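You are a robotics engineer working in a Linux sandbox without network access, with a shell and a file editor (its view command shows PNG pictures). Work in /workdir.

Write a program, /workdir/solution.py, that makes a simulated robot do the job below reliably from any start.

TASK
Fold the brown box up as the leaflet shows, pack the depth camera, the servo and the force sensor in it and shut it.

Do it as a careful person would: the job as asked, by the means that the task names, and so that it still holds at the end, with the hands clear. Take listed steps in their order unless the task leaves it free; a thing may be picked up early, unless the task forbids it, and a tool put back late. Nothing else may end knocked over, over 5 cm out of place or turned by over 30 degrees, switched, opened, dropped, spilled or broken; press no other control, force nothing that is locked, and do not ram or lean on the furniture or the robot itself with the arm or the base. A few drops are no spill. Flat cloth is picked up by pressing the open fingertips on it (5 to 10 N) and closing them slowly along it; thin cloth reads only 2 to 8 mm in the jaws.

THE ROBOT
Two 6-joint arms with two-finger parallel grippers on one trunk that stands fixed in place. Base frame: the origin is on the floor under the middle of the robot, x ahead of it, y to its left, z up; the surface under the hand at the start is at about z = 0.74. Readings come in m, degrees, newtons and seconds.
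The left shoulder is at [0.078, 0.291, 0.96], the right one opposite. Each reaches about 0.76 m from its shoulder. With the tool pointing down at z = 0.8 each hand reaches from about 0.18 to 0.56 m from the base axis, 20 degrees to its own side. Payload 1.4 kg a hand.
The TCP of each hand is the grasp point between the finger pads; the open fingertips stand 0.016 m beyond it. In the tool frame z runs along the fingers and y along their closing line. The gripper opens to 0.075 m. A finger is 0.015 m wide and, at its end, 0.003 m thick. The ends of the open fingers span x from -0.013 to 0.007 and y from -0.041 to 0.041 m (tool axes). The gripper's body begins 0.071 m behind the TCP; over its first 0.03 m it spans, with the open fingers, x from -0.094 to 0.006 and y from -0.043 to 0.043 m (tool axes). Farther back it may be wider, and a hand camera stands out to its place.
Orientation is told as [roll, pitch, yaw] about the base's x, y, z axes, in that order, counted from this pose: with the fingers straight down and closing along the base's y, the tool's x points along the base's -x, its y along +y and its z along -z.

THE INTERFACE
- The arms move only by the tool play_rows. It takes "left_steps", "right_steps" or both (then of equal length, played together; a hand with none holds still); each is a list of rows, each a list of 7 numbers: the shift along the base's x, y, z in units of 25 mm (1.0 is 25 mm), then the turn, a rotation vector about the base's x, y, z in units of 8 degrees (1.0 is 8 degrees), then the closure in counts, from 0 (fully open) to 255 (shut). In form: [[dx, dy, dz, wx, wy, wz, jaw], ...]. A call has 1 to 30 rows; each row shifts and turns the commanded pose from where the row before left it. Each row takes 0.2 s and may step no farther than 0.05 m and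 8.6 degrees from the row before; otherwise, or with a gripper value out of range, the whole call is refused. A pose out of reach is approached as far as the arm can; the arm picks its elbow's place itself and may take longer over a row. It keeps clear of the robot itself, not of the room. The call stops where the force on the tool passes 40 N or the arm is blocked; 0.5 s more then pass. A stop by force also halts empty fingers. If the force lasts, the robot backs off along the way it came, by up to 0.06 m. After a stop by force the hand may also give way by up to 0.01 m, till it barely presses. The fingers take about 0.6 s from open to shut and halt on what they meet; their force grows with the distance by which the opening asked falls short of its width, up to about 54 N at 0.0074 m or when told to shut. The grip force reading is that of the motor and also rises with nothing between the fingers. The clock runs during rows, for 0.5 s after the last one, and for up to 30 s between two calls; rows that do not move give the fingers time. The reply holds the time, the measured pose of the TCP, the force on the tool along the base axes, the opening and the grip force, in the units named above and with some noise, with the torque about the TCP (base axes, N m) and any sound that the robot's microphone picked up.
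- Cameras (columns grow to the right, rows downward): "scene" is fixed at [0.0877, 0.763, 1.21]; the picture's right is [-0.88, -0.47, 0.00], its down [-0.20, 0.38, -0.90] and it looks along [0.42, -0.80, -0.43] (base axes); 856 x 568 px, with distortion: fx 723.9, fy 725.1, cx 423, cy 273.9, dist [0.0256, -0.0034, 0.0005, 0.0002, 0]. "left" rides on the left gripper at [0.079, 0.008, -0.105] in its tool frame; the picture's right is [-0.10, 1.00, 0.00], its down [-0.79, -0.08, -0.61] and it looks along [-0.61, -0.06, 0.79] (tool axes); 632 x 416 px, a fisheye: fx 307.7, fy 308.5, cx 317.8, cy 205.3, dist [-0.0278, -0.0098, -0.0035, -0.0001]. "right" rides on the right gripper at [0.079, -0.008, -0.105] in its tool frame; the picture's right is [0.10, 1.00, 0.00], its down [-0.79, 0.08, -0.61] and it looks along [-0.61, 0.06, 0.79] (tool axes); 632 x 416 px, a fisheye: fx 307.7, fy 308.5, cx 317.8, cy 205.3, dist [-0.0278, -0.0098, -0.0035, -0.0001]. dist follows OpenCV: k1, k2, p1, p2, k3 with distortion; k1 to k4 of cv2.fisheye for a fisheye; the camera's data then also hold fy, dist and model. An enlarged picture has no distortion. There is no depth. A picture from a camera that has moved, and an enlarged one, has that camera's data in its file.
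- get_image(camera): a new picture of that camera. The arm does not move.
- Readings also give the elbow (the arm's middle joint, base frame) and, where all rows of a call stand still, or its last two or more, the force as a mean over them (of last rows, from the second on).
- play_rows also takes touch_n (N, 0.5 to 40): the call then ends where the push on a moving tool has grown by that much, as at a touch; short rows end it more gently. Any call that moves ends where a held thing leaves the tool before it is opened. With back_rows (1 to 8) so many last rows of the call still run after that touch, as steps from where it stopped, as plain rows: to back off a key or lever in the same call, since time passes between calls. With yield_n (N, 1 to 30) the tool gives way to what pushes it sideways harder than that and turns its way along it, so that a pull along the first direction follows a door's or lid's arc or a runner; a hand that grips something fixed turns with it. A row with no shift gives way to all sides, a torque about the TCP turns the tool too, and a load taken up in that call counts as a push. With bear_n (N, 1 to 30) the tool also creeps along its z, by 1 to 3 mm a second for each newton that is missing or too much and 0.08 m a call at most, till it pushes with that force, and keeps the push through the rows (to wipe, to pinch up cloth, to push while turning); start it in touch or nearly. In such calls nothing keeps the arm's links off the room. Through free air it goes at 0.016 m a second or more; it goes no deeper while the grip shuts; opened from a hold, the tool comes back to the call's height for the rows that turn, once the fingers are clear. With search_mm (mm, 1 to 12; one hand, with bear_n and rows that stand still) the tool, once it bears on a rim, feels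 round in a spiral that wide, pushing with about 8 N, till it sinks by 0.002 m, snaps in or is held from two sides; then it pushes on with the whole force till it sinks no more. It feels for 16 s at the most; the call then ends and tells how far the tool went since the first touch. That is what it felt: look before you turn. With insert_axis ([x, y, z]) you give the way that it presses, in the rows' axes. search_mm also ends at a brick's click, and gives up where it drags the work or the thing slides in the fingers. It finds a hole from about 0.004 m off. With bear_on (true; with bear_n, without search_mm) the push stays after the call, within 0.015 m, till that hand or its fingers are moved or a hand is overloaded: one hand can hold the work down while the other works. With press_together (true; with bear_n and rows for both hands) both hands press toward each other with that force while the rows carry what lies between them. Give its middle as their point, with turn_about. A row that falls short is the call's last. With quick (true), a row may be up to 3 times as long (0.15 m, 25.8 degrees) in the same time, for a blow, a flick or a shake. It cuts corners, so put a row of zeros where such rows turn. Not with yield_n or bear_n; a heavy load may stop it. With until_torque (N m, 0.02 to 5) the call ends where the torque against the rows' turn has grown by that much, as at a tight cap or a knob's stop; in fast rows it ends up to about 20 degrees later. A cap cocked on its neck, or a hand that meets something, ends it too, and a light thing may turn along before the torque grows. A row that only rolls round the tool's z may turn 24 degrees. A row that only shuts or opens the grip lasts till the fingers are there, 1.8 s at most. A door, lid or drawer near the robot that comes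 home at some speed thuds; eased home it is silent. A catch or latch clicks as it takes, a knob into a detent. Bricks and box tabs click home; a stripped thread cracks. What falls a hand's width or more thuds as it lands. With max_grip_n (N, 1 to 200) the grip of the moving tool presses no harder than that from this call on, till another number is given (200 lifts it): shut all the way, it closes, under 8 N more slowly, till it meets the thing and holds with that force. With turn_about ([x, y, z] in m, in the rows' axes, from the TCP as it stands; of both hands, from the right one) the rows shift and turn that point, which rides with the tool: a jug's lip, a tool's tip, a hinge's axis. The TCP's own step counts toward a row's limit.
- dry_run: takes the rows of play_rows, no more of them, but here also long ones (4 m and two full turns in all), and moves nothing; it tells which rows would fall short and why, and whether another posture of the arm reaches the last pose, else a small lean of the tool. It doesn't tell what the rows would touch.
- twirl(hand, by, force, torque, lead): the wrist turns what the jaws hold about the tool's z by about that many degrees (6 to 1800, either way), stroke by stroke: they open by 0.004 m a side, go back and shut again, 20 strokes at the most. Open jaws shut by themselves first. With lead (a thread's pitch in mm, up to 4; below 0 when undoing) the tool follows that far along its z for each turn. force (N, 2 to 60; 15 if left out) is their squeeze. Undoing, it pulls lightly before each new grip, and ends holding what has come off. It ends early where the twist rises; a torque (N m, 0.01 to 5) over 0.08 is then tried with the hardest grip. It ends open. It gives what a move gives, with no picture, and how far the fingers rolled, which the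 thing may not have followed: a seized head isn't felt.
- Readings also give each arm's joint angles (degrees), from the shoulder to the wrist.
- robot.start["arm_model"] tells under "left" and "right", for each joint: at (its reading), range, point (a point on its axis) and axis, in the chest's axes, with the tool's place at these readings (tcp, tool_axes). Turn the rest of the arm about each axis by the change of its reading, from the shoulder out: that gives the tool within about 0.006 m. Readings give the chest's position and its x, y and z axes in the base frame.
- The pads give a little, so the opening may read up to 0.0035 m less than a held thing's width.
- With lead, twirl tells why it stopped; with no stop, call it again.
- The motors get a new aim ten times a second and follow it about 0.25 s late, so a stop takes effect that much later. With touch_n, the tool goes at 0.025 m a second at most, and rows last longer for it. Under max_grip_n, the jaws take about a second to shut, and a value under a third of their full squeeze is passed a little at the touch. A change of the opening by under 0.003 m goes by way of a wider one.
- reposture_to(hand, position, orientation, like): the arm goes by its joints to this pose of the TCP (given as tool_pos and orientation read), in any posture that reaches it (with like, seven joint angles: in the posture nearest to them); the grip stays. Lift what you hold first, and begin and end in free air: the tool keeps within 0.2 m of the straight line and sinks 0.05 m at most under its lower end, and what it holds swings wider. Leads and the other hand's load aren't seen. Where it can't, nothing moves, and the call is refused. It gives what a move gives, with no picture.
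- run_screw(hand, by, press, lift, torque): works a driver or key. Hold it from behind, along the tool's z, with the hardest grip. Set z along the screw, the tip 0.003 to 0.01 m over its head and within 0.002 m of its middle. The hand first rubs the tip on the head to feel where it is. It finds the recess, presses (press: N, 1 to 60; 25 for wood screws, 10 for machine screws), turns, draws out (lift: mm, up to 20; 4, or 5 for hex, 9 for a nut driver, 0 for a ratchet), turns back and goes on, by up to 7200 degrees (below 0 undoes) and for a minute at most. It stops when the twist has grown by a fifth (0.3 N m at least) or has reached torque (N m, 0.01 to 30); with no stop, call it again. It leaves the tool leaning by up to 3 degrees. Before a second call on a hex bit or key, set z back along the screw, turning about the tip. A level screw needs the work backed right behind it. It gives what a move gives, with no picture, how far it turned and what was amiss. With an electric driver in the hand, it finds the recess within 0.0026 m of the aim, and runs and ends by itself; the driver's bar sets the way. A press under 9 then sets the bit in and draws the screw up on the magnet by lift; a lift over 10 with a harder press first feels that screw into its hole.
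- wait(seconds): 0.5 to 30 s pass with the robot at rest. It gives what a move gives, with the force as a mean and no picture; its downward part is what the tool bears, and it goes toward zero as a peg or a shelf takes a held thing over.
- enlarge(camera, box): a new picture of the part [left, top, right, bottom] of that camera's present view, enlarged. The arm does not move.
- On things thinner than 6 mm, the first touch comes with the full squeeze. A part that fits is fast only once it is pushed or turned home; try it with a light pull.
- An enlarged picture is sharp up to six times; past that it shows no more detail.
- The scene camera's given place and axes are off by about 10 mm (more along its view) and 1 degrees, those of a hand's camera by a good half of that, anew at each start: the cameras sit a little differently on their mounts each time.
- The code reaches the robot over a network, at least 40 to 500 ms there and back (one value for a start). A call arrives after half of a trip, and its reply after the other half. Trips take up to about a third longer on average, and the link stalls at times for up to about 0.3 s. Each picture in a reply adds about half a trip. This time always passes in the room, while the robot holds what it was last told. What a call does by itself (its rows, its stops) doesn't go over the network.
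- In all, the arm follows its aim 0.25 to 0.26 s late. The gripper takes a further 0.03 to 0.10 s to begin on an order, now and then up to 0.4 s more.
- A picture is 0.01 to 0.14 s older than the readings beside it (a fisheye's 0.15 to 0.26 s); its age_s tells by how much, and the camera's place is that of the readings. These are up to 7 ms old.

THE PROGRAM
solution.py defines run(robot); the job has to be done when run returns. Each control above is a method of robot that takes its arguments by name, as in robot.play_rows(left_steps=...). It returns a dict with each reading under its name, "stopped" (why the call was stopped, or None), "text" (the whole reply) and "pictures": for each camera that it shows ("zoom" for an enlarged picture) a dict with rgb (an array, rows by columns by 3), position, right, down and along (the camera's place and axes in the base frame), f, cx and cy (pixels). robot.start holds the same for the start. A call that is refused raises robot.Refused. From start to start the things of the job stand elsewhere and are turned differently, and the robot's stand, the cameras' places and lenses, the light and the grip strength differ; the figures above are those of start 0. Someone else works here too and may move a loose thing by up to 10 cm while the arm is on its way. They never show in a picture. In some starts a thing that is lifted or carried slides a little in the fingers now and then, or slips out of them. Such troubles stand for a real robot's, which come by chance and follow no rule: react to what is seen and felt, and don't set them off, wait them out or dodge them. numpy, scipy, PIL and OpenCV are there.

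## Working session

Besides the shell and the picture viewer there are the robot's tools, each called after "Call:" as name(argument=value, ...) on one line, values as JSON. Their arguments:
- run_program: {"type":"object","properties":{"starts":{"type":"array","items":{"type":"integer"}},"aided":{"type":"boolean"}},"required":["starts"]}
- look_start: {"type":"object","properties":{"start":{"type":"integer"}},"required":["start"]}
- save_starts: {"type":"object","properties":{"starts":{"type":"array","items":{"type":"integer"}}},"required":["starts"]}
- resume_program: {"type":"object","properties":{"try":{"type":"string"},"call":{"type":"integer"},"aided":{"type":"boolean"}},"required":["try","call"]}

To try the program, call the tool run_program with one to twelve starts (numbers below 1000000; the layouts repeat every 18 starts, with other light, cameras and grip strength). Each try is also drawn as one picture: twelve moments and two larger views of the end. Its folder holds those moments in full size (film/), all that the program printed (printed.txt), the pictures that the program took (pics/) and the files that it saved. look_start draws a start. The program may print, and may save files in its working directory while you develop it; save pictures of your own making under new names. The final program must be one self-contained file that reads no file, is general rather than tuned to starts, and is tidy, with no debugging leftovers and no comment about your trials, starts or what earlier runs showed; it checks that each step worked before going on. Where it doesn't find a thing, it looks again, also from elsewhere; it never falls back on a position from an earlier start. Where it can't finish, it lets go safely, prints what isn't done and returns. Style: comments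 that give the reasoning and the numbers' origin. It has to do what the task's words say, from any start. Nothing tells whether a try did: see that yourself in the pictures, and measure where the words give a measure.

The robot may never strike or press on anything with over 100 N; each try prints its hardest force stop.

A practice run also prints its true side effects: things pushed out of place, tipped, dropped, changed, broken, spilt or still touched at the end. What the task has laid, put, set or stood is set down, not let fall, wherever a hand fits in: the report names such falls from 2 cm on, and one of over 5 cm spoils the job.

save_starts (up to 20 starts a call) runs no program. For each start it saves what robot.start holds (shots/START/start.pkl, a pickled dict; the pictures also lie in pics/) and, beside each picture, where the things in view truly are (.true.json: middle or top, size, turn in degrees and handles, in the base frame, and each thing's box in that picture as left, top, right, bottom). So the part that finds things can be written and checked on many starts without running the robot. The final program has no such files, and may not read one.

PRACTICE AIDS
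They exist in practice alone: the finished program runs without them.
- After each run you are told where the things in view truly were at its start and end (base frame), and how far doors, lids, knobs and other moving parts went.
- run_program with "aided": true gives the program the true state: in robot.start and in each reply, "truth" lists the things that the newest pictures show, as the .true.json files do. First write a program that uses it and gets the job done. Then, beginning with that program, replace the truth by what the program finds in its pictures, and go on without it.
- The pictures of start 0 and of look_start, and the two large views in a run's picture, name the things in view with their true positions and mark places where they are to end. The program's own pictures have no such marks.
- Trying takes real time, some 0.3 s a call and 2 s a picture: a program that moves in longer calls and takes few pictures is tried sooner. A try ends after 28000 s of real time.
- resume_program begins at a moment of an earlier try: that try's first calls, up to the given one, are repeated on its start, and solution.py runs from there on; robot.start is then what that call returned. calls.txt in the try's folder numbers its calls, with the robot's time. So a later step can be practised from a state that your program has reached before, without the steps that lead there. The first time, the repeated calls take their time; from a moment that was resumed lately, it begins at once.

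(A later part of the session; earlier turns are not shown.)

```bash
cd /workdir && cat src/i_job.py
```

```text
# ---------------------------------------------------------------- folding
# A crease that is held bent for some seconds keeps about 0.68 of what it was bent beyond
# 15 degrees. So a panel that is to stay square must be folded to about 150.
LATCHED = {'front': 89.4, 'top': 82.5, 'inner': 96.5, ('side', 1): 89, ('side', -1): 89,
           ('front ear', 1): 90, ('front ear', -1): 90}     # the angles that the tabs lock


def ray(degrees):
    return np.array([cosd(degrees), sind(degrees)])


def on_inner(front, rolled, along, off):
    """(out, up) from the front crease: a point off the inner wall's outer face, when that has
    rolled by so many degrees from the front wall's plane."""
    return 45 * ray(front) + 6.7 * ray(front + 0.65 * rolled) + along * ray(front + rolled) + off * ray(front + rolled - 90)


def on_lid(back, lid, along, off):
    """(out, up) from the back crease: a point off the lid's outer face."""
    return 45 * ray(back) + along * ray(back + lid) + off * ray(back + lid - 90)


def on_flap(back, lid, flap, along, off):
    return on_lid(back, lid, 128, 0) + along * ray(back + lid + flap) + off * ray(back + lid + flap - 90)


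def stances(arms, pitches=(0, 10, 20, 30, -10, -20)):
    """Options for a hand that works across a crease: its camera to either side, and its lean along the crease."""
    return [(0.25 * abs(pitch) + 3 * (arm.pose()[0][2] > 0.9), arm, (camera, pitch))
            for arm in arms for camera in (1, -1) for pitch in pitches]


class Folder(Packer):
    def bite(self, name, to):
        """Bends a panel up from the table within one hand: one fingertip pins its parent, the
        other pad catches its edge, and the jaws close while the hand rolls inward. The opening
        limits how far in the fingertip can stand, so it takes two or three bites to reach to."""
        press, edge = 24, 'inner' if name == 'top' else name
        length = 49.5 if name == 'top' else PANELS[name].length
        flat = self.bent(edge) < 14
        start, roll = -2.8 * flat, 29        # at first the outer tip is a good card's thickness lower

        def inside_by():
            return min(OPEN - 6 - length * cosd(self.bent(edge)), length + 2)

        def plan(box, camera, pitch, along):
            crease, low = Crease(box, name), 1.5 + 6 * sind(abs(pitch))
            return [tip_aim(crease.point(-inside_by(), up, along), facing(crease.out, camera, -by, pitch), gap, -crease.out, -force * Z)
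                    for up, by, gap, force in ((max(25, 12 + length * sind(self.bent(edge))), start, OPEN, 0),
                                               (low, start, OPEN, press), (low, roll, 60, press))]

        moving = [other for other, panel in PANELS.items() if PANELS[name].index in panel.line]
        room = 45 if name[0] == 'side' else 18
        # A finger that leans along the crease would reach a flat panel's edge only with its corner.
        options = [(cost + 0.02 * abs(along) + flat * max(0, abs(stance[1]) - 8), arm, (*stance, along))
                   for cost, arm, stance in stances(self.arms) for along in {0, room, -room}]
        action, (_, down, _) = self.alone(plan, options, moving)
        arm, crease, before, reach = action.arm, Crease(self.box, name), self.bent(edge), inside_by()
        self.bear(arm, down)
        # The links flex under the press, unseen by the readings: so the roll is counted from the pose as now read.
        landed = arm.pose()[1]

        def pinning(by, gap, force=press):
            # The squeeze draws the inner fingertip toward the crease; the arm takes some of that over.
            return arm.boosted(tip_aim(arm.tip(-crease.out), turn(crease.axis, by - start) @ landed, gap, -crease.out,
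                                       -force * (Z + np.interp(by, [start, 8], [0, 0.12]) * crease.out)))

        def chord(by):
            """The opening at which the outer pad stays on the panel's edge."""
            return reach * cosd(by) + np.sqrt(length ** 2 - (length * sind(before) + reach * sind(by)) ** 2)

        def span(by):
            """The opening at which the outer pad lies on the panel, folded as far as goes with this roll."""
            fold = 80 + (to - 80) * by / roll
            return (CARD / 2 * (1 + cosd(fold)) + reach * sind(fold)) / sind(fold - by)

        # The jaws close slowly, or their jolt would stop the call.
        for gap in chord(0) - np.array([5, 8, 11] if flat else [1.5, 4.5]):
            going = self.play({arm: [(arm.told_q, now) for now in np.arange(gap, arm.told_gap, 1.2)[::-1]]}, max_grip_n=200)
            if arm.grip > (12 if flat else 1.5) or not going:
                break
        # The roll goes in short calls, so that press and squeeze can be kept up between them.
        rolled = start
        for rolls in np.linspace(start, roll, 49)[1:].reshape(12, -1):
            # Till the panel stands at 40 degrees to the jaws' line, only the roll lifts its edge, by friction.
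            # So the jaws close a little faster than the chord shrinks: that squeezes as hard as the inner
            # fingertip can bear, yet slides it by a few millimetres only.
            steep = length * sind(before) + reach * sind(rolled) > length * sind(40)
            tighter = np.clip((17 - arm.grip) / JAW_STIFFNESS, 0, 0.8) * np.linspace(0.25, 1, 4)
            gaps = span(rolls) if steep else arm.told_gap + chord(rolls) - chord(rolled) - tighter
            aims = [pinning(by, max(now, arm.gap - 3)) for by, now in zip(rolls, gaps)]
            going = going and self.play({arm: [(q, now) for (q, _), now in zip(self.way(arm, aims), gaps)]},
                                        max_grip_n=7 if steep else 200) and (arm.grip > 1 or not flat)
            rolled = rolls[-1]
            arm.keep_up(press)
            if not going:
                break
        self.wait(3 if going else 0.5)
        if going and steep and arm.gap < reach * cosd(roll) + length / 3:
            self.jaws(arm, span(roll), max_grip_n=16)
            self.wait(4)
        arm.boost = 0
        back = [pinning(rolled, np.clip(arm.gap + 4, 55, OPEN), 13), pinning(rolled / 2, OPEN, 8), pinning(0, OPEN, 0)]
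        self.move(arm, *[aim if going else aim.slack() for aim in back], back[-1].moved(Z * 0.075), step=12)
        guesses = [('top', 12, 3), ('inner', 4, 10)] if name == 'top' else [(name, before + 25, 35)]
        # A side that is folded right over levers its ears back against the flat walls.
        guesses += [(ear, self.angle(ear) - 2, 6) for ear in moving[1:] if name[0] == 'side' and before > 20]
        self.look_across(arm, crease.out, guesses)

    def look_across(self, arm, out, guesses):
        """Looks at a panel from beyond its edge and from well inside its crease: in any one view
        it may be seen edge-on, or its edge may move along the line of sight."""
        (p, R), views = arm.pose(), []

        def plan(_, shift, yaw):
            return [Aim(p + shift * MM * out, turn(Z, yaw) @ R, OPEN)]

        for far in (70, -90):
            options = [(abs(far - shift - 88 * out @ turn(Z, yaw) @ R[:, 0]) / 5 + abs(yaw) / 50, arm, (shift, yaw))
                       for shift in (-90, -60, -20, 0, 30, 60) for yaw in (0, 25, -25, 50, -50)]
            self.travel(arm, self.choose(plan, options, busy=self.other_balls(arm, 0.015)).aims(self.box)[0])
            views.append(self.view(arm))
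        self.look(arm, guesses, views)

    def bent(self, name):
        """A panel's angle; the inner wall's is counted from the front wall, over the narrow top."""
        return self.angle(name) + (self.angle('top') if name == 'inner' else 0)

    def holding_spots(self, name):
        """Where the other hand can pin the blank while one works at the front or at the back."""
        if name == 'front':
            return [('back', 0, 92), ('lid', 0, 140), ('lid', 0, 180), ('lid', 0, 220)]
        return [('top', u, -116) for u in (0, 70, -70)] + [('inner', u, -150) for u in (70, -70)]

    def push_ear(self, name, to):
        """Sweeps an ear in with a pad. It pushes low, where the side wall doesn't give way."""
        end = name[0].split()[0]
        arm = self.roles()[end == 'back']

        def plan(box, ahead, lean):
            crease = Crease(box, name)
            up, inward = crease.axis * np.sign(crease.axis[2]), unit(crease.up * [1, 1, 0])
            tilt = turn(unit(cross(Z, arm.chain.point[0] - crease.at)), lean)

            def at(angle, clear=0, force=0.0):
                along, push = ray(angle) @ [crease.out, crease.up], ray(angle + 90) @ [crease.out, crease.up]
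                R = (tilt @ turn(cross(Z, inward), np.interp(angle, [60, 120], [0, 8]))
                     @ turn(cross(crease.out, inward), ahead) @ facing(cross(-crease.out, Z)))
                slant = max(0, ahead - angle)          # then the ear's end meets the pad first
                clear = (clear + CARD / 2 + 13 * sind(slant)) / cosd(slant) + 4 * max(0, sind(angle - 90 - ahead))
                point = crease.at + (along * (crease.length - 13) - up * 12 - push * clear - 6 * R[:, 0]) * MM
                return tip_aim(point, R, 36, -inward, push * force)

            beside = at(crease.angle, 13 + 33 * norm(up[:2]))      # the ear's upper edge overhangs
            return [beside.moved(Z * 0.05), beside,
                    *[at(angle, 0, 0.8) for angle in np.linspace(crease.angle, to, 10)[1:]],
                    at(to - 30), at(to - 55, 3), at(to - 55, 3).moved(Z * 0.05)]

        action = self.choose(plan, [(0.3 * abs(lean) + 0.05 * abs(ahead - 10), arm, (ahead, lean))
                                    for ahead in range(-40, 41, 10) for lean in (0, 6, 12, 20, 28, -6)], list(PANELS))
        self.hold_down(action, self.holding_spots(end), 22)
        aims = self.begin(action)
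        self.move(arm, aims[1], step=15)
        self.settle(arm, aims[1], 2)
        self.move(arm, *aims[2:-3], step=8)
        self.wait(5)
        self.move(arm, *aims[-3:], step=15)
        self.look(arm, [(name, 75, 33), (('side', name[1]), self.angle(('side', name[1])) - 3, 9)])

    def square_side(self, name):
        """A side that gave way under its ears is pushed a little past upright with a pad."""
        arm = self.roles()[0]

        def plan(box, camera, pitch):
            crease = Crease(box, name)
            along = -35 * np.sign(crease.axis @ box.R[0][:, 1])
            return [tip_aim(crease.point(out, up, along), facing(crease.out, camera, 0, pitch), 50, crease.out)
                    for out, up in ((28, 62), (28, 30), (-2, 30), (20, 32), (20, 65))]

        action = self.choose(plan, stances([arm]), list(PANELS))
        self.hold_down(action, self.holding_spots('front'), 22)
        aims = self.begin(action)
        self.move(arm, *aims[1:3], step=10)
        self.move(arm, *aims[3:], step=12)
        self.look(arm, [(name, 82, 18)])

    def pin_base(self, action):
        self.hold_down(action, [('base', u, v) for u in (0, 40, -40) for v in (32, 20)], 25)

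    def raise_front(self):
        """A leaning finger slides under the inner wall, whose creases were bitten, and lifts both walls."""
        arm = self.roles()[0]

        def plan(box, camera, pitch):
            crease, low = Crease(box, 'front'), 3.5 + 6 * sind(abs(pitch))
            stops = [((115, 35), 0), ((108, low), 0), ((85, low), 0)] + [
                (on_inner(front, rolled, 30, off), force) for front, rolled, off, force in (
                    (8, 22, 6, 1), (18, 26, 3, 1), (32, 32, 1.5, 1), (48, 37, 1.5, 1.3), (64, 41, 1.5, 1.6),
                    (80, 44, 1.5, 2), (60, 30, 1.5, 0), (40, 20, 3, 0))] + [((85, 75), 0), ((75, 115), 0)]
            return [tip_aim(crease.point(*at), facing(crease.out, camera, 35, pitch), OPEN, crease.out, -crease.out * force)
                    for at, force in stops]

        action = self.choose(plan, stances([arm]), list(PANELS))
        self.pin_base(action)
        aims = self.begin(action)
        self.move(arm, aims[1], step=12)
        self.settle(arm, aims[1])
        self.move(arm, *aims[2:-4], step=6)
        self.wait(4)
        self.move(arm, *aims[-4:], step=12)
        self.look_across(arm, Crease(self.box, 'front').out, [('front', 42, 20), ('inner', self.angle('inner'), 8)])

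    def crease_top(self):
        """Of the narrow top's two creases, whichever gives first goes on giving, and that must be
        the first one. So the pads clamp the second, and the hand rolls about the first."""
        arm = self.roles()[0]

        def plan(box, camera, pitch):
            crease = Crease(box, 'front')
            front, wall = crease.angle, crease.angle + self.bent('inner')
            stops = ((front, wall, 72, 36, 0), (front, wall, -3, 36, 0), (front, wall - 10, -3, 0, 0), (38, 85, -3, 0, 5),
                     (38, 120, -3, 0, 5), (42, 97, -3, 0, 0), (42, 92, -3, 30, 0), (42, 90, 72, 40, 0))
            return [tip_aim(crease.point(*45 * ray(front) + along * ray(wall)), facing(crease.out, camera, 90 - wall, pitch),
                            gap, None, force * ray(front - 90) @ [crease.out, Z]) for front, wall, along, gap, force in stops]

        action = self.choose(plan, stances([arm]), list(PANELS))
        self.hold_down(action, self.holding_spots('front'), 22)
        aims = self.begin(action)
        self.move(arm, aims[1], step=12)
        self.settle(arm, aims[1])
        self.move(arm, aims[2], swing=2, max_grip_n=30)
        self.move(arm, *aims[3:5], step=4, swing=2)
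        self.wait(5)
        self.move(arm, *aims[5:], step=12, swing=5)
        self.look_across(arm, Crease(self.box, 'front').out, [('front', 40, 15), ('top', 45, 20), ('inner', 6, 4)])

    def roll_over(self):
        """The back of the leading finger pushes low on the inner wall, which stands the front wall
        up, till the other finger can hold that from outside. Then it rolls the inner wall over the
        ears and down. A hard pinch just over the base draws the tabs into their slots."""
        arm = self.roles()[0]

        def plan(box, camera, pitch):
            crease, low = Crease(box, 'front'), 7 + 6 * sind(abs(pitch))

            def pad(finger, at, lean, gap, out=0, down=0):
                return tip_aim(crease.point(*at), facing(crease.out, camera, lean, pitch), gap, finger * crease.out,
                               out * crease.out - down * Z)

            behind = on_inner(crease.angle, self.bent('inner'), 14, 16)
            # This way was worked out on a model of the three creases, to allow for errors of 4 mm.
            stops = (((26, 60), 25, 58, -1.5, 0), ((9, 61), 25, 56, -2.5, 1), ((-7, 53), 28, 55, -3, 3), ((-14, 48), 29, 37, -2, 3),
                     ((-33, 46), 19, 33, -0.5, 5), ((-32, 38), 9, 31, 1, 5), ((-27, 20), 0, 32, 2, 3))
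            return [pad(-1, (behind[0] + 3, 100), 25, 58), pad(-1, behind, 25, 58), *[pad(-1, *stop) for stop in stops],
                    pad(1, (2.5, low), 0, 27, 0, 2), pad(1, (1.5, low), 7, 0), pad(1, (1.5, low), 0, 0)]

        action = self.choose(plan, stances([arm]), list(PANELS))
        self.pin_base(action)
        aims = self.begin(action)
        self.move(arm, aims[1], step=10, max_grip_n=200)
        self.settle(arm, aims[1], 2)
        self.move(arm, *aims[2:6], step=3, swing=3)
        for aim in aims[6:-2]:
            # The robot may take the wall that slips past its fingers for a lost load, and stop.
            if not self.move(arm, aim, step=1.5):
                self.move(arm, aim, step=2)
        self.clicks = 0
        self.move(arm, aims[-2], swing=1.5)
        self.move(arm, aims[-1], swing=2)
        self.wait(2)
        self.jaws(arm, arm.gap + 0.5)
        self.wait(1)
        self.jaws(arm, 0)
        # Two walls and the ear between them are under 10 mm thick.
        tight = 6 < arm.gap < 11
        here = Aim(*arm.pose(), 35)
        self.move(arm, here)
        self.move(arm, here.moved(Z * 0.09), step=15)
        guesses = [('front', 80, 25), ('top', 75 if tight else 50, 4), ('inner', 90, 35)]
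        guesses += [(name, self.angle(name) + 4, 6) for name in list(LATCHED)[3:]]
        self.look_across(arm, Crease(self.box, 'front').out, guesses)

    def latch(self):
        """A press on the rolled wall's ridge clicks its tabs home."""
        def plan(box, camera, pitch):
            crease = Crease(box, 'front')
            aim = tip_aim(self.ridge(box), facing(crease.out, camera, 0, pitch), 0)
            return [aim.moved(Z * 0.03), aim.pushing(-28 * Z)]

        action, (hover, press) = self.alone(plan, stances(self.roles()[:1]), list(PANELS))
        action.arm.pressing = True
        self.bear(action.arm, press.pushing(-14 * Z))
        for force in (22, 28, 28):
            if not self.clicks:
                self.move(action.arm, action.arm.bearing(press.pushing(-force * Z)))
        self.ease_off(action.arm)
        if self.clicks:
            self.tracker.fix(LATCHED)
        self.look(action.arm)

    @staticmethod
    def ridge(box):
        return box.point('top', [0, -118, 0])

    def raise_back(self):
        """One hand tips the tray up by its front wall, so that the other can get under the lid.
        That one then stays there while the tray is set down again, and pushes the back wall upright."""
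        front, back = self.roles()

        def pushing(box, camera, pitch):
            crease = Crease(box, 'back')

            def at(tilt, wall, lid):
                return on_lid(tilt + wall, lid, 60, 5) + 140 * (ray(tilt) - ray(0))

            # Pushed near its crease, the lid stays almost straight, so its wings pass the back ears.
            stops = [((235, 50), 60, 0), ((170, 38), 60, 0), ((80, 38), 60, 0), (at(25, 12, 15), 60, 0)]
            stops += [(at(tilt, wall, 13), lean, 3 * ray(tilt + wall + 105)) for tilt, wall, lean in (
                (17, 27, 56), (8, 44, 51), (0, 62, 45), (0, 78, 38), (0, 90, 32))]
            stops += [(at(0, 70, 10), 35, 0), (on_lid(40, 5, 60, 12), 50, 0), (on_lid(35, 5, 150, 25), 55, 0)]
            return [tip_aim(crease.point(*point), facing(crease.out, camera, lean, pitch), 0, None,
                            force * np.ones(2) @ [crease.out, Z]) for point, lean, force in stops]

        def tipping(box, camera, pitch):
            crease = Crease(box, 'front')
            grip = tip_aim(self.ridge(box) - Z * 13.5 * MM, facing(crease.out, camera, 0, pitch), 30)
            tipped = [Aim(crease.at + turn(crease.axis, -tilt) @ (grip.p - crease.at), turn(crease.axis, -tilt) @ grip.R, 0,
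                          -force * Z, torque=crease.axis * torque) for tilt, force, torque in (
                (0, 4, 0), (12, 4, 0), (25, 4, 0), (17, 8, 0.4), (8, 8, 0.4), (0, 8, 0.4))]
            return [grip.moved(Z * 0.04), grip, *tipped]

        self.park(back)
        tip = self.begin(self.choose(tipping, stances([front]), list(PANELS)))
        push = self.choose(pushing, stances([back]), list(PANELS)).aims(self.box)
        self.move(front, tip[1], step=12)
        self.jaws(front, 0, max_grip_n=35)
        if not 5 < front.gap < 13:
            raise Trouble('the front wall is not between the fingers')
        self.travel(back, push[0])
        self.settle(back, push[0], 2)
        self.move(front, *tip[2:5], swing=4)
        self.move(back, *push[1:4], step=10)
        for held, pushed in zip(tip[5:], push[4:]):
            self.play({front: self.way(front, [held]), back: self.way(back, [pushed])}, step=6, swing=3)
        self.move(back, *push[7:9], step=6)
        self.wait(4)
        self.move(back, *push[9:], step=10)
        here = Aim(*front.pose(), 25)
        self.move(front, here)
        self.move(front, here.moved(Z * 0.07), step=15)
        self.look(front, [('back', 45, 15), ('lid', 5, 4)])

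    def shut(self):
        """One hand holds the tray by its ridge while the other folds the lid over, its lower finger
        behind the back wall. Then the first pushes the flap in behind the front wall. The flap
        was creased short of square, so it springs against that wall and keeps the lid shut."""
        front, back = self.roles()

        def lid_pad(box, camera, pitch, point, lean, gap, force=(0, 0)):
            crease = Crease(box, 'back')
            return tip_aim(crease.point(*point), facing(crease.out, camera, lean, pitch), gap, -crease.out,
                           np.array(force) @ [crease.out, Z])

        def flap_tip(box, camera, pitch, point, lean=25, force=(0, 0), gap=0):
            crease = Crease(box, 'back')
            return tip_aim(crease.point(*point), facing(-crease.out, camera, lean, pitch), gap, None,
                           np.array(force) @ [crease.out, Z])

        def folding(box, *stance):
            wall, lid = self.angle('back'), self.angle('lid')
            lean = max(40, 100 - wall - lid)
            stops = [(on_lid(wall, lid, 150, 30), lean, 0), (on_lid(wall, lid, 60, 14), lean, 0),
                     (on_lid(66, 8, 60, 5), 42, 0, (-2, 1)), (on_lid(78, 10, 60, 5), 38, 0, (-2.5, 0)),
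                     (on_lid(90, 12, 60, 5), 32, 0, (-3, -1))]
            stops += [(on_lid(90, lid, 60, off), lean, 71, (out, -3.5)) for lid, off, lean, out in (
                (24, 4, 28, -2), (35, 3, 28, -1.7), (45, 2.5, 28, -1.5), (58, 1.5, 30, -1.3), (69, 1.5, 35, -1))]
            return [lid_pad(box, *stance, *stop) for stop in stops]

        def tucking(box, *stance):
            out = (self.ridge(box) - Crease(box, 'back').at) @ Crease(box, 'back').out / MM
            return [flap_tip(box, *stance, (out, 75), 35), flap_tip(box, *stance, (out, 46), 35, (0, -12)),
                    flap_tip(box, *stance, (out - 1, 50), 35), flap_tip(box, *stance, (-178, 72))]

        fold = self.choose(folding, stances([back]), list(PANELS))
        tuck = self.choose(tucking, stances([front]), list(PANELS), fold.balls())
        self.park(back)
        hold = self.begin(tuck)
        self.bear(front, hold[1])
        front.pressing = True
        box, aims = self.box, fold.aims(self.box)
        self.travel(back, aims[0])
        self.settle(back, aims[0], 1.5)
        self.move(back, aims[1], step=15, max_grip_n=200)
        self.move(back, *aims[2:-1], step=4)
        self.tracker.guess('back', 90, 2)
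        self.tracker.guess('lid', 70, 10)
        # The wings must have gone in by now, or the fingertip would have been held back.
        if (back.tip(-Crease(box, 'back').out) - aims[-2].at)[2] > 10 * MM:
            self.move(back, *[aim.slack() for aim in aims[-3::-1]], step=8)
            self.look(front, [('back', 55, 10), ('lid', 20, 12)])
            raise Trouble('the wings did not go in')
        front.pressing = False
        self.move(front, *hold[2:], step=12)
        self.move(back, aims[-1], step=4)
        self.look(front)
        seen = self.box
        wall, lid, flap = self.angle('back'), self.angle('lid'), self.angle('flap')

        def both(lower, flap, off, push, step=4):
            ahead = flap_tip(seen, *tuck.settings, on_flap(wall, lid + min(lower, 7), flap, 25, off), force=(push, 0))
            behind = lid_pad(box, *fold.settings, on_lid(90, 69 + lower, 60, 1.5), 35, 71, (-1 - 0.7 * push, push / 3 - 4))
            self.play({front: self.way(front, [ahead]), back: self.way(back, [behind])}, step=step)

        both(0, flap, 12, 0, step=10)
        for angle, push in ((flap + 5, 2), (84, 5), (95, 6.5)):
            both(0, angle, 5, push)
        both(78 - lid, 92, 5, 6)
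        both(82 - lid, 92, 22, 0, step=8)
        both(86 - lid, 70, 28, 0, step=8)
        self.wait(3)
        self.press_lid(front, seen, tuck.settings)
        off = lid_pad(box, *fold.settings, on_lid(90, 86, 62, 3), 32, OPEN)
        self.move(back, off, off.moved(0.05 * (Z + Crease(box, 'back').out)), step=8)
        self.ease_off(front)
        self.move(front, Aim(*front.pose(), OPEN).moved(Z * 0.05))
        self.look(front, [('back', 88, 2), ('lid', 88, 8), ('flap', 87, 2)])

    def press_lid(self, arm, box, stance):
        """With one fingertip on the lid and the other on the ridge, the lid goes down just flush."""
        crease = Crease(box, 'front')
        aim = tip_aim(self.ridge(box), facing(crease.out, stance[0], 0, stance[1]), 14, crease.out).moved(-crease.out * 2 * MM)
        self.move(arm, aim.moved(Z * 0.025), step=12)
        self.bear(arm, aim.pushing(-14 * Z))
        arm.pressing = True
        self.wait(4)


# ---------------------------------------------------------------- the job
class Job(Folder):
    def __init__(self, robot, start):
        super().__init__(robot, start)
        self.undone, self.folding, self.lost = 'all', False, False

    def step(self, what, done, act, tries=3):
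        """Repeats act, which is told how often it was tried before, till done() holds."""
        self.undone, slack = what, 45
        for tried in range(tries):
            if done() and not self.lost:
                return
            try:
                if self.lost:
                    self.recover()
                    if done():
                        return
                if self.folding and self.angle('back') < 8 and self.off_place() > slack:
                    self.drag()
                    slack = 45
                act(tried)
            except (Trouble, self.robot.Refused) as trouble:
                print(f'{what}: {trouble}; looking again')
                self.lost, slack = True, 15 if isinstance(trouble, OutOfReach) else 45
        if self.lost:
            self.recover()
        if not done():
            raise Trouble('it did not work')

    def bend(self, what, name, least, wanted, act, tries):
        """Works on a crease till it keeps the wanted angle, but only once more after it has kept the least that will do."""
        needed = [wanted]

        def attempt(tried):
            before = self.bent(name)
            act(tried)
            needed.append(least if before > least else wanted)

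        self.step(what, lambda: self.bent(name) > needed[-1], attempt, tries)

    def let_go(self):
        for arm in self.arms:
            if arm.grip > 3 and arm.gap > 2:
                self.play({arm: [(arm.q, min(OPEN, arm.gap + 15))]})
            arm.pressing = arm.pose()[0][2] < 0.85
            self.ease_off(arm)

    def recover(self):
        self.let_go()
        if self.edge is not None:
            self.look_round()
        self.lost = False

    def lay_out(self):
        self.step('find the blank', lambda: self.edge is not None, lambda _: self.survey())
        self.place = self.work_place()
        for name in THINGS:
            self.step(f'find the {name}', lambda: name in self.things, lambda _: self.look_round(), 2)
        for name in THINGS:
            self.step(f'set the {name} aside', lambda: name not in self.things or not self.in_the_way(name, self.things[name]),
                      lambda _: self.set_aside(name), 5)
        self.step('lay the blank straight', lambda: self.off_place() < 22, lambda _: self.drag(), 5)
        self.folding = True

    def sides(self):
        for name in (('side', 1), ('side', -1)):
            self.bend('fold a side up', name, 72, 78.5, lambda _: self.bite(name, 154 if self.angle(name) < 50 else 149), 12)

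    def ears(self):
        for name in [(ear, s) for ear in ('back ear', 'front ear') for s in (1, -1)]:
            # An ear short of square overhangs its wall's crease, and that wall then jams on it.
            self.bend('fold an ear in', name, 83, 84.5, lambda tried: self.push_ear(name, min(153 + 3 * tried, 162)), 6)
        for name in (('side', 1), ('side', -1)):
            self.bend('square a side', name, 73, 78, lambda _: self.square_side(name), 4)

    def front_wall(self):
        self.step('crease the inner wall', lambda: self.bent('inner') > 12.5, lambda _: self.bite('top', 100), 5)
        self.step('raise the front wall', lambda: self.angle('front') > 30, lambda _: self.raise_front())
        self.step("crease the wall's top", lambda: self.angle('top') > 32, lambda _: self.crease_top())

    def inner_wall(self):
        self.step('roll the inner wall over', lambda: self.bent('inner') > 168 and self.angle('front') > 82,
                  lambda _: self.roll_over())
        self.step('click the tabs home', lambda: self.tracker.fixed, lambda _: self.latch())

    def wings(self):
        for name in (('wing', 1), ('wing', -1)):
            self.bend('fold a wing in', name, 82, 86, lambda _: self.bite(name, 161 + 3 * (self.angle(name) > 78)), 10)
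        self.step('fold the flap in', lambda: self.angle('flap') > 48, lambda _: self.bite('flap', 110), 9)

    def back_wall(self):
        self.step('raise the back wall', lambda: self.angle('back') > 35, lambda _: self.raise_back())

    def contents(self):
        for name in list(THINGS)[::-1]:
            self.step(f'pack the {name}', lambda: self.packed(name),
                      lambda _: self.pack(name) if name in self.things else self.look_round(), 7)

    def lid(self):
        self.step('shut the lid', lambda: self.angle('back') + self.angle('lid') > 174, lambda _: self.shut())


def run(robot):
    job = Job(robot, robot.start)
    try:
        for stage in (job.lay_out, job.sides, job.ears, job.front_wall, job.inner_wall, job.wings, job.back_wall,
                      job.contents, job.lid):
            stage()
        print('The box is folded, packed and shut.')
    except (Trouble, robot.Refused) as trouble:
        print(f'Not done: {job.undone} ({trouble}), nor what comes after that.')
    job.let_go()
    job.park(*job.arms)
```

```bash
cd /workdir && cat src/e_arm.py src/g_work.py
```

```text
# ---------------------------------------------------------------- moving
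class Trouble(Exception):
    """A step could not be done."""


class OutOfReach(Trouble):
    """No posture fits a plan."""


class Aim:
    """A true pose of the TCP, the opening in mm, and the force that the hand is to exert at a point."""

    def __init__(self, p, R, gap, force=(0, 0, 0), at=None, torque=(0, 0, 0)):
        self.p, self.R, self.gap = np.asarray(p, float), R, gap
        self.force, self.torque = np.asarray(force, float), np.asarray(torque, float)
        self.at = self.p + R[:, 2] * TIP if at is None else at

    def moved(self, by):
        return Aim(self.p + by, self.R, self.gap, self.force, self.at + by, self.torque)

    def pushing(self, force):
        return Aim(self.p, self.R, self.gap, force, self.at, self.torque)

    def slack(self, gap=None):
        """The same pose with no force, and with another opening if one is given."""
        return Aim(self.p, self.R, self.gap if gap is None else gap, at=self.at)


def tip_aim(point, R, gap, finger=None, force=(0, 0, 0), torque=(0, 0, 0)):
    """Puts at point the middle between the fingertips, or the pad's end that lies toward finger."""
    side = 0 if finger is None else np.sign(R[:, 1] @ finger)
    return Aim(point - R @ [0, side * gap / 2 * MM, TIP], R, gap, force, point, torque)


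class Arm:
    STIFFNESS = np.array([300, 380, 380, 15, 11, 11])     # of the joints, N m per radian

    def __init__(self, name, eye, tracker):
        self.name, self.eye, self.tracker, self.chain = name, eye, tracker, tracker.chains[eye]
        self.side = 1 - 2 * eye
        self.lead = np.zeros(6)        # by which the command must lead the joints in free air
        self.boost = 0                 # N by which it must be told to press harder than is wanted
        self.pressing, self.spots = False, None     # whether it bears on the box, and where it pins it

    def read(self, reply):
        name = self.name
        self.read_p = np.array(reply[name + '_tool_pos'])
        self.read_R = Rotation.from_euler('xyz', reply[name + '_orientation'], degrees=True).as_matrix() @ DOWN
        joints = np.radians(reply[name + '_joint angles'])[Chain.JOINTS]
        q = self.chain.solve(self.read_p, self.read_R, joints)
        self.q = joints if q is None else q
        self.force = np.array(reply.get(name + '_mean force', reply[name + '_contact_force']))
        self.torque = np.array(reply[name + '_ft_torque'])
        self.gap, self.grip = reply[name + '_finger_gap'] / MM, reply[name + '_finger_force']

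    def resync(self):
        """After a stop the robot goes on from where the hand is."""
        self.told_p, self.told_R, self.told_q = self.read_p, self.read_R, self.q

    def pose(self, q=None):
        return self.chain.true(self.q if q is None else q, self.tracker.errors(self.eye))[:2]

    def tip(self, finger=None):
        p, R = self.pose()
        side = 0 if finger is None else np.sign(R[:, 1] @ finger)
        return p + R @ [0, side * self.gap / 2 * MM, TIP]

    def joints(self, aim, near=None):
        return self.chain.solve(aim.p, aim.R, self.q if near is None else near, self.tracker.errors(self.eye))

    def strain(self, q, aim):
        """How far the command must lead the soft joints for the hand to exert the aim's force."""
        axes, points = self.chain.forward(q)[2:]
        return (axes * (cross(aim.at - points, aim.force) + aim.torque)).sum(1) / self.STIFFNESS

    def boosted(self, aim):
        """The arm's big joints press harder by boost. It acts at the wrist, which needs none."""
        more, wrist = -Z * self.boost, aim.p + aim.R @ [-0.044, 0, -0.2]
        return Aim(aim.p, aim.R, aim.gap, aim.force + more, aim.at, aim.torque + cross(wrist - aim.at, more))

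    def bearing(self, aim):
        """An aim that presses down, at the height where the hand now rests."""
        return self.boosted(aim.moved(Z * (self.pose()[0] - aim.p)))

    def keep_up(self, press):
        self.boost += np.clip(0.6 * (press - self.force[2]), -7, 4)

    def rows(self, way, step, swing):
        """Rows through a way of (joint angles, opening)."""
        rows = []
        for q, gap in way:
            q = np.clip(q, *(self.chain.range + [0.005, -0.005]).T)
            p, R = self.chain.forward(q)[:2]
            shift, spin = p - self.told_p, np.degrees(rotvec(R @ self.told_R.T))
            count = int(max(norm(shift) / (step * MM), norm(spin) / swing)) + 1
            for k in range(1, count + 1):
                now = self.told_gap + (gap - self.told_gap) * k / count
                rows.append([*shift / count / 0.025, *spin / count / 8, np.clip(255 * (1 - now / OPEN), 0, 255)])
            self.told_p, self.told_R, self.told_q, self.told_gap = p, R, q, gap
        return np.array(rows).tolist()


class Rig:
    """Both arms and their cameras."""

    def __init__(self, robot, start):
        self.robot, self.clicks, self.still = robot, 0, True
        self.shy = 0                   # mm more to keep from the trunk, if the robot balks at a way
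        names = ('left', 'right')
        self.tracker = Tracker([Chain(start['arm_model'][n], start['chest position']) for n in names], [])
        self.arms = [Arm(name, eye, self.tracker) for eye, name in enumerate(names)]
        self.take(start)
        for arm in self.arms:
            arm.resync()
            arm.told_gap = OPEN
            picture = start['pictures'][arm.name]
            axes = Rotation.from_matrix(np.transpose([picture[k] for k in ('right', 'down', 'along')]))
            self.tracker.mounts.append((arm.read_R.T @ (picture['position'] - arm.read_p),
                                        arm.read_R.T @ axes.as_matrix()))

    def take(self, reply):
        for arm in self.arms:
            arm.read(reply)
        self.clicks += reply.get('text', '').count('click')
        return reply

    def wait(self, seconds):
        self.take(self.robot.wait(seconds=seconds))
        self.still = True

    def rest(self):
        """The arm creeps on for a second after its last row, and a picture is 0.2 s old."""
        if not self.still:
            self.wait(0.5)

    def play(self, ways, step=40, swing=8, **options):
        """Plays ways of joint angles for one or both arms. False if it was cut short."""
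        rows = {arm: arm.rows(way, step, swing) for arm, way in ways.items()}
        count, self.still = max(map(len, rows.values())), False
        for own in rows.values():
            own += [[0] * 6 + own[-1][6:]] * (count - len(own))
        for first in range(0, count, 30):
            steps = {arm.name + '_steps': own[first:first + 30] for arm, own in rows.items()}
            reply = self.take(self.robot.play_rows(**steps, **options))
            if reply['stopped'] or 'out of reach' in reply['text']:
                for arm in ways:
                    arm.resync()
                self.shy = min(self.shy + 4 * ("robot's body" in reply['text']), 12)
                return False
        return True

    def way(self, arm, aims):
        way, q = [], arm.q
        for aim in aims:
            q = arm.joints(aim, q)
            if arm.chain.margin(q) < -5:
                raise OutOfReach(f'the {arm.name} arm cannot reach its place')
            way.append((q + arm.strain(q, aim) + arm.lead, aim.gap))
        return way

    def move(self, arm, *aims, **options):
        return self.play({arm: self.way(arm, aims)}, **options)

    def settle(self, arm, aim, within=1.5):
        """In free air: makes up for the joints' friction. A full correction would overshoot."""
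        q = loose_joints(arm, aim, arm.q)
        for _ in range(3):
            self.rest()
            arm.lead = arm.lead + 0.7 * (arm.told_q - arm.q - arm.lead)
            if norm(arm.pose()[0] - aim.p) < within * MM:
                break
            self.play({arm: [(q + arm.lead, aim.gap)]})

    def jaws(self, arm, gap, **options):
        self.play({arm: [(arm.told_q, gap)]}, **options)

    def bear(self, arm, aim):
        """Presses down with the aim's force on whatever the fingertips meet there. Slack in the
        joints makes the height uncertain, so it is taken from the readings, as is the force.
        The fingertips must have met it before the force is put on, or they would slide off their place."""
        press, arm.boost, height = -aim.force[2], 0, np.inf
        for depth in (2, 5, 8, 11):
            self.move(arm, aim.slack().moved(-Z * depth * MM), step=12)
            sunk, height = height - arm.pose()[0][2], arm.pose()[0][2]
            if arm.force[2] > 5 or (sunk < 1.5 * MM and depth > 5):
                break
        for _ in range(4):
            height = arm.pose()[0][2]
            self.move(arm, arm.bearing(aim), step=8)
            if height - arm.pose()[0][2] < 2 * MM:
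                arm.keep_up(press)
            if arm.force[2] > 0.85 * press:
                break

    def picture(self, arm):
        return self.robot.get_image(camera=arm.name)['pictures'][arm.name]


# ---------------------------------------------------------------- getting about
class Worker(Rig):
    """The robot, with what it knows of the table: it looks, and takes its hands to their work."""

    def __init__(self, robot, start):
        super().__init__(robot, start)
        self.casts = {}
        self.leaflet, self.edge = np.zeros((0, 3)), None
        self.things = {}               # name: x, y, yaw as last seen

    @property
    def box(self):
        return self.tracker.shape()

    def angle(self, name):
        return self.box.angle[PANELS[name].index]

    def other(self, arm):
        return self.arms[1 - arm.eye]

    def other_balls(self, arm, extra=0.0):
        middles, radii = arm_balls(self.other(arm), self.other(arm).q)
        return middles, radii + extra

    def on_table(self, points):
        """How far (mm) points lie behind the table's edge."""
        return (points[..., :2] @ self.edge[0] - self.edge[1]) / MM

    # ---- looking

    def view(self, arm):
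        self.rest()
        alone = arm.gap > OPEN - 3 and self.parked(self.other(arm))
        return View(arm.eye, self.picture(arm), arm.q, self.casts[arm.eye], alone * self.tracker.unhidden[arm.eye])

    def tour(self, poses, middle=(0, 0)):
        """Pictures from poses (x, y, z, yaw, lean) of the left hand and the mirrored ones of the right."""
        shots = []
        for x, y, z, yaw, lean in poses:
            aims = [Aim([middle[0] + x, middle[1] + y * arm.side, z],
                        turn(X, -lean * arm.side) @ turn(Z, yaw * arm.side) @ DOWN, OPEN) for arm in self.arms]
            self.play({arm: joint_line([arm.q, loose_joints(arm, aim)], OPEN) for arm, aim in zip(self.arms, aims)})
            self.wait(0.7)
            shots += [(arm.eye, self.picture(arm), arm.q) for arm in self.arms]
        return shots

    def overview(self):
        """Views of the whole table from high above it."""
        shots = self.tour([(0.32, 0.24, 1.02, 0, 0), (0.34, 0.27, 1.0, 80, 0), (0.4, 0.24, 1.0, -45, 0),
                           (0.4, 0.18, 0.98, -90, 0)])
        for eye in (0, 1):
            self.casts.setdefault(eye, tint([shot[1] for shot in shots[eye::2]]))
        return [View(*shot, self.casts[shot[0]]) for shot in shots]

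    def locate_box(self, views):
        tracker = self.tracker
        place = Map(tracker, views, cell=6 * MM).find_box(tracker.x[tracker.BOX])
        if place is None:
            raise Trouble('the box is not to be seen')
        tracker.x[tracker.PLACE] = place
        tracker.loosen()

    def survey(self):
        """Finds all that is on the table. The flat blank serves as a target to calibrate the arms on."""
        views = self.overview()
        self.locate_box(views)
        middle = np.clip(self.box.point('base', [0, 55, 0])[:2], [0.38, -0.1], [0.48, 0.1])
        low = [(-0.03, 0.15, 0.9, -90, 20), (-0.06, 0.13, 0.84, -10, 30), (-0.05, 0.19, 0.86, 70, 0), (-0.06, 0.2, 0.95, 0, 0)]
        views += [View(*shot, self.casts[shot[0]]) for shot in self.tour(low, middle)]
        for eye in (0, 1):
            self.tracker.see_fingers(views[eye::2])
        if sum(self.tracker.follow(view) for view in views) < len(views) / 2:
            raise Trouble('the blank does not look as it should')
        table = Map(self.tracker, views)
        self.leaflet, self.edge = table.find_leaflet(), table.find_edge()
        self.note_things(table)

    def note_things(self, table):
        table.allowed = self.on_table(table.places) > 10
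        places = {name: table.find_thing(name) for name in THINGS}
        self.things = {name: place for name, place in places.items() if place is not None}

    def look_round(self):
        """Finds the box and the things anew, after something was not as expected."""
        self.park(*self.arms)
        views = self.overview()
        self.locate_box(views)
        for name in list(PANELS)[1:]:
            # The narrow top is too small to be told from the inner wall that hangs on it.
            if (self.angle(name) > 5 or self.tracker.spread(name) > 3) and name not in ('top', *self.tracker.fixed):
                self.tracker.guess(name, self.angle(name), 25)
        if not self.tracker.follow(*views[::-1]):
            raise Trouble('the box does not look as it should')
        self.note_things(Map(self.tracker, views))

    def look(self, arm, guesses=(), views=()):
        """Brings the box up to date from where a hand is, or from views that it has just taken.
        guesses: (crease, its likely angle, give or take)."""
        for guess in guesses:
            self.tracker.guess(*guess)
        self.tracker.loosen()
        if not self.tracker.follow(*views or [self.view(arm)]):
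            raise Trouble('the box is not as it was expected')

    # ---- finding room

    def obstacles(self, touched=()):
        """Points on all that stands up from the table, but for what is to be touched."""
        box = box_points(self.box, touched)
        things = [thing_points(name, place) for name, place in self.things.items() if name not in touched]
        return np.vstack([box[box[:, 2] > TABLE + 8 * MM], self.leaflet, *things])

    def clearance(self, arm, q, gap, points, balls):
        """The least room (mm) that a posture leaves to points, to balls, to the table and to the trunk."""
        p, R = arm.pose(q)
        own = arm_balls(arm, q)
        return min(hand_distance(p, R, gap, points).min(initial=99), apart((own[0][5:], own[1][5:]), (points, 0)) + 10,
                   (hand_corners(p, R, gap)[:, 2].min() - TABLE) / MM - CARD, apart(own, balls) - 3,
                   2 * (off_trunk(*arm.chain.forward(q)[:2]) - self.shy))

    @staticmethod
    def postures(arm, aims):
        """Joint angles for the aims, or None if a joint would come within 2 degrees of its limit."""
        postures = [home_joints(arm, aims[0])]
        for aim in aims:
            postures.append(arm.joints(aim, postures[-1]))
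            if arm.chain.ease(postures[-1]) < 2 or arm.chain.margin(postures[-1] + arm.strain(postures[-1], aim)) < 1:
                return None
        return postures[1:]

    def choose(self, plan, options, touched=(), busy=NO_BALLS):
        """The best of options (cost, arm, settings) for plan(box, *settings), which gives aims.
        Joints near their limits and less than 10 mm of room add to the cost."""
        box, points, best = self.box, self.obstacles(touched), (40, None)
        for cost, arm, settings in sorted(options, key=lambda option: option[0]):
            if cost >= best[0]:
                break
            aims = plan(box, *settings)
            aims = aims[:-1:len(aims) // 8 + 1] + aims[-1:]
            postures = self.postures(arm, aims)
            if postures:
                margin = min(map(arm.chain.ease, postures))
                room = min(self.clearance(arm, q, aim.gap, points, busy) for q, aim in zip(postures, aims))
                cost += 0.6 * max(0, 12 - margin) + 1.5 * max(0, 10 - room)
                if cost < best[0]:
                    best = cost, Action(arm, plan, settings, postures)
                    self.rated = cost, margin, room
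        if best[1] is None:
            raise OutOfReach('no posture reaches the work')
        return best[1]

    def route(self, arm, aim):
        """The shortest of a few ways to an aim that keeps clear of everything."""
        here, goal = Aim(*arm.pose(), aim.gap), loose_joints(arm, aim)
        points, balls = self.obstacles(), self.other_balls(arm)
        stops = [[]]
        for height in (0.83, 0.88, 0.97):
            ups = [loose_joints(arm, end.moved(Z * max(0, height - end.p[2]) * part), q)
                   for end, q, part in ((here, arm.q, 0.5), (here, arm.q, 1), (aim, goal, 1), (aim, goal, 0.5))]
            aside = loose_joints(arm, self.parking(arm))
            stops += [ups, ups[:2] + [np.r_[aside[:5], q[5]] for q in (arm.q, goal)] + ups[2:]]

        def room(q):
            return min(self.clearance(arm, q, aim.gap, points, balls), (arm.pose(q)[0][2] - TIP - TABLE) / MM)

        def cost(way):
            # Near the box the steps are short, so that no thin wall fits between two of them.
            postures = [arm.q]
            for q, _ in way:
                low = min(arm.pose(end)[0][2] for end in (postures[-1], q)) < points[:, 2].max(initial=TABLE) + 0.04
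                postures += list(np.linspace(postures[-1], q, 5 if low else 2)[1:])
            return len(way) + 8 * max(0, enough - min(map(room, postures[1:])))

        enough, best = min(10, room(arm.q) - 1, room(goal) - 1), (np.inf, None)
        for way in sorted((joint_line([arm.q, *between, goal], aim.gap) for between in stops), key=len):
            if len(way) < best[0]:
                best = min(best, (cost(way), way), key=lambda rated: rated[0])
        return best[1]

    def travel(self, arm, aim):
        self.ease_off(arm)
        arm.lead = np.zeros(6)
        for _ in range(2):
            if not self.play({arm: self.route(arm, aim)}):
                break
            # Rows are steps from the robot's command, which can't be read. In free air it is where the hand is.
            self.rest()
            if norm(arm.read_p - arm.told_p) < 0.014 and norm(rotvec(arm.read_R @ arm.told_R.T)) < 0.07:
                return
            arm.resync()
        raise Trouble(f'the {arm.name} arm was held up on its way')

    def ease_off(self, arm):
        """Takes a pressing hand off the box without dragging it."""
        if arm.pressing:
            arm.pressing, arm.spots = False, None
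            here = Aim(*arm.pose(), arm.told_gap)
            self.play({arm: [(arm.q, here.gap), (loose_joints(arm, here.moved(Z * 0.03), arm.q), here.gap)]}, step=15)

    @staticmethod
    def parking(arm):
        return Aim([0.25, 0.42 * arm.side, 0.98], DOWN, OPEN)

    def parked(self, arm):
        return norm(arm.pose()[0] - self.parking(arm).p) < 0.04

    def park(self, *arms):
        for arm in arms:
            if not self.parked(arm):
                self.travel(arm, self.parking(arm).slack(arm.told_gap))

    def begin(self, action):
        """Takes the hand to the action's first aim, looks at the box from there, and gives the aims
        for the box as seen: what is left of the arm's errors is the same in the look and in the work."""
        arm = action.arm
        for _ in range(2):
            first = action.aims(self.box)[0]
            self.travel(arm, first)
            self.look(arm)
            aims = action.aims(self.box)
            if norm(aims[0].p - first.p) < 0.015:
                self.settle(arm, aims[0])
                return aims
        raise Trouble('the box was moved')

    def alone(self, plan, options, touched=()):
        """Chooses and begins an action that needs only one hand."""
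        action = self.choose(plan, options, touched)
        self.park(self.other(action.arm))
        return action, self.begin(action)

    def hold_down(self, action, spots, press):
        """The other hand pins the box to the table at one of spots, out of the action's way."""
        arm, busy = self.other(action.arm), action.balls()
        if arm.pressing and arm.spots == spots and apart(arm_balls(arm, arm.q), busy) > 15:
            return
        self.park(action.arm)

        def plan(box, spot, yaw, lean):
            at = box.point(spot[0], [*spot[1:], CARD])
            aim = tip_aim(at, leaning(arm, at, yaw, lean), 0, force=-press * Z)
            return [aim.slack().moved(Z * 0.05), aim]

        options = [(0.1 * lean + 0.01 * abs(yaw) + rank, arm, (spot, yaw, lean))
                   for rank, spot in enumerate(spots) for yaw in (0, 45, -45, 90, -90) for lean in (0, 15, 25)]
        aim = self.begin(self.choose(plan, options, [spot[0] for spot in spots], (busy[0], busy[1] + 0.008)))[1]
        self.bear(arm, aim)
        arm.pressing, arm.spots = True, spots
```

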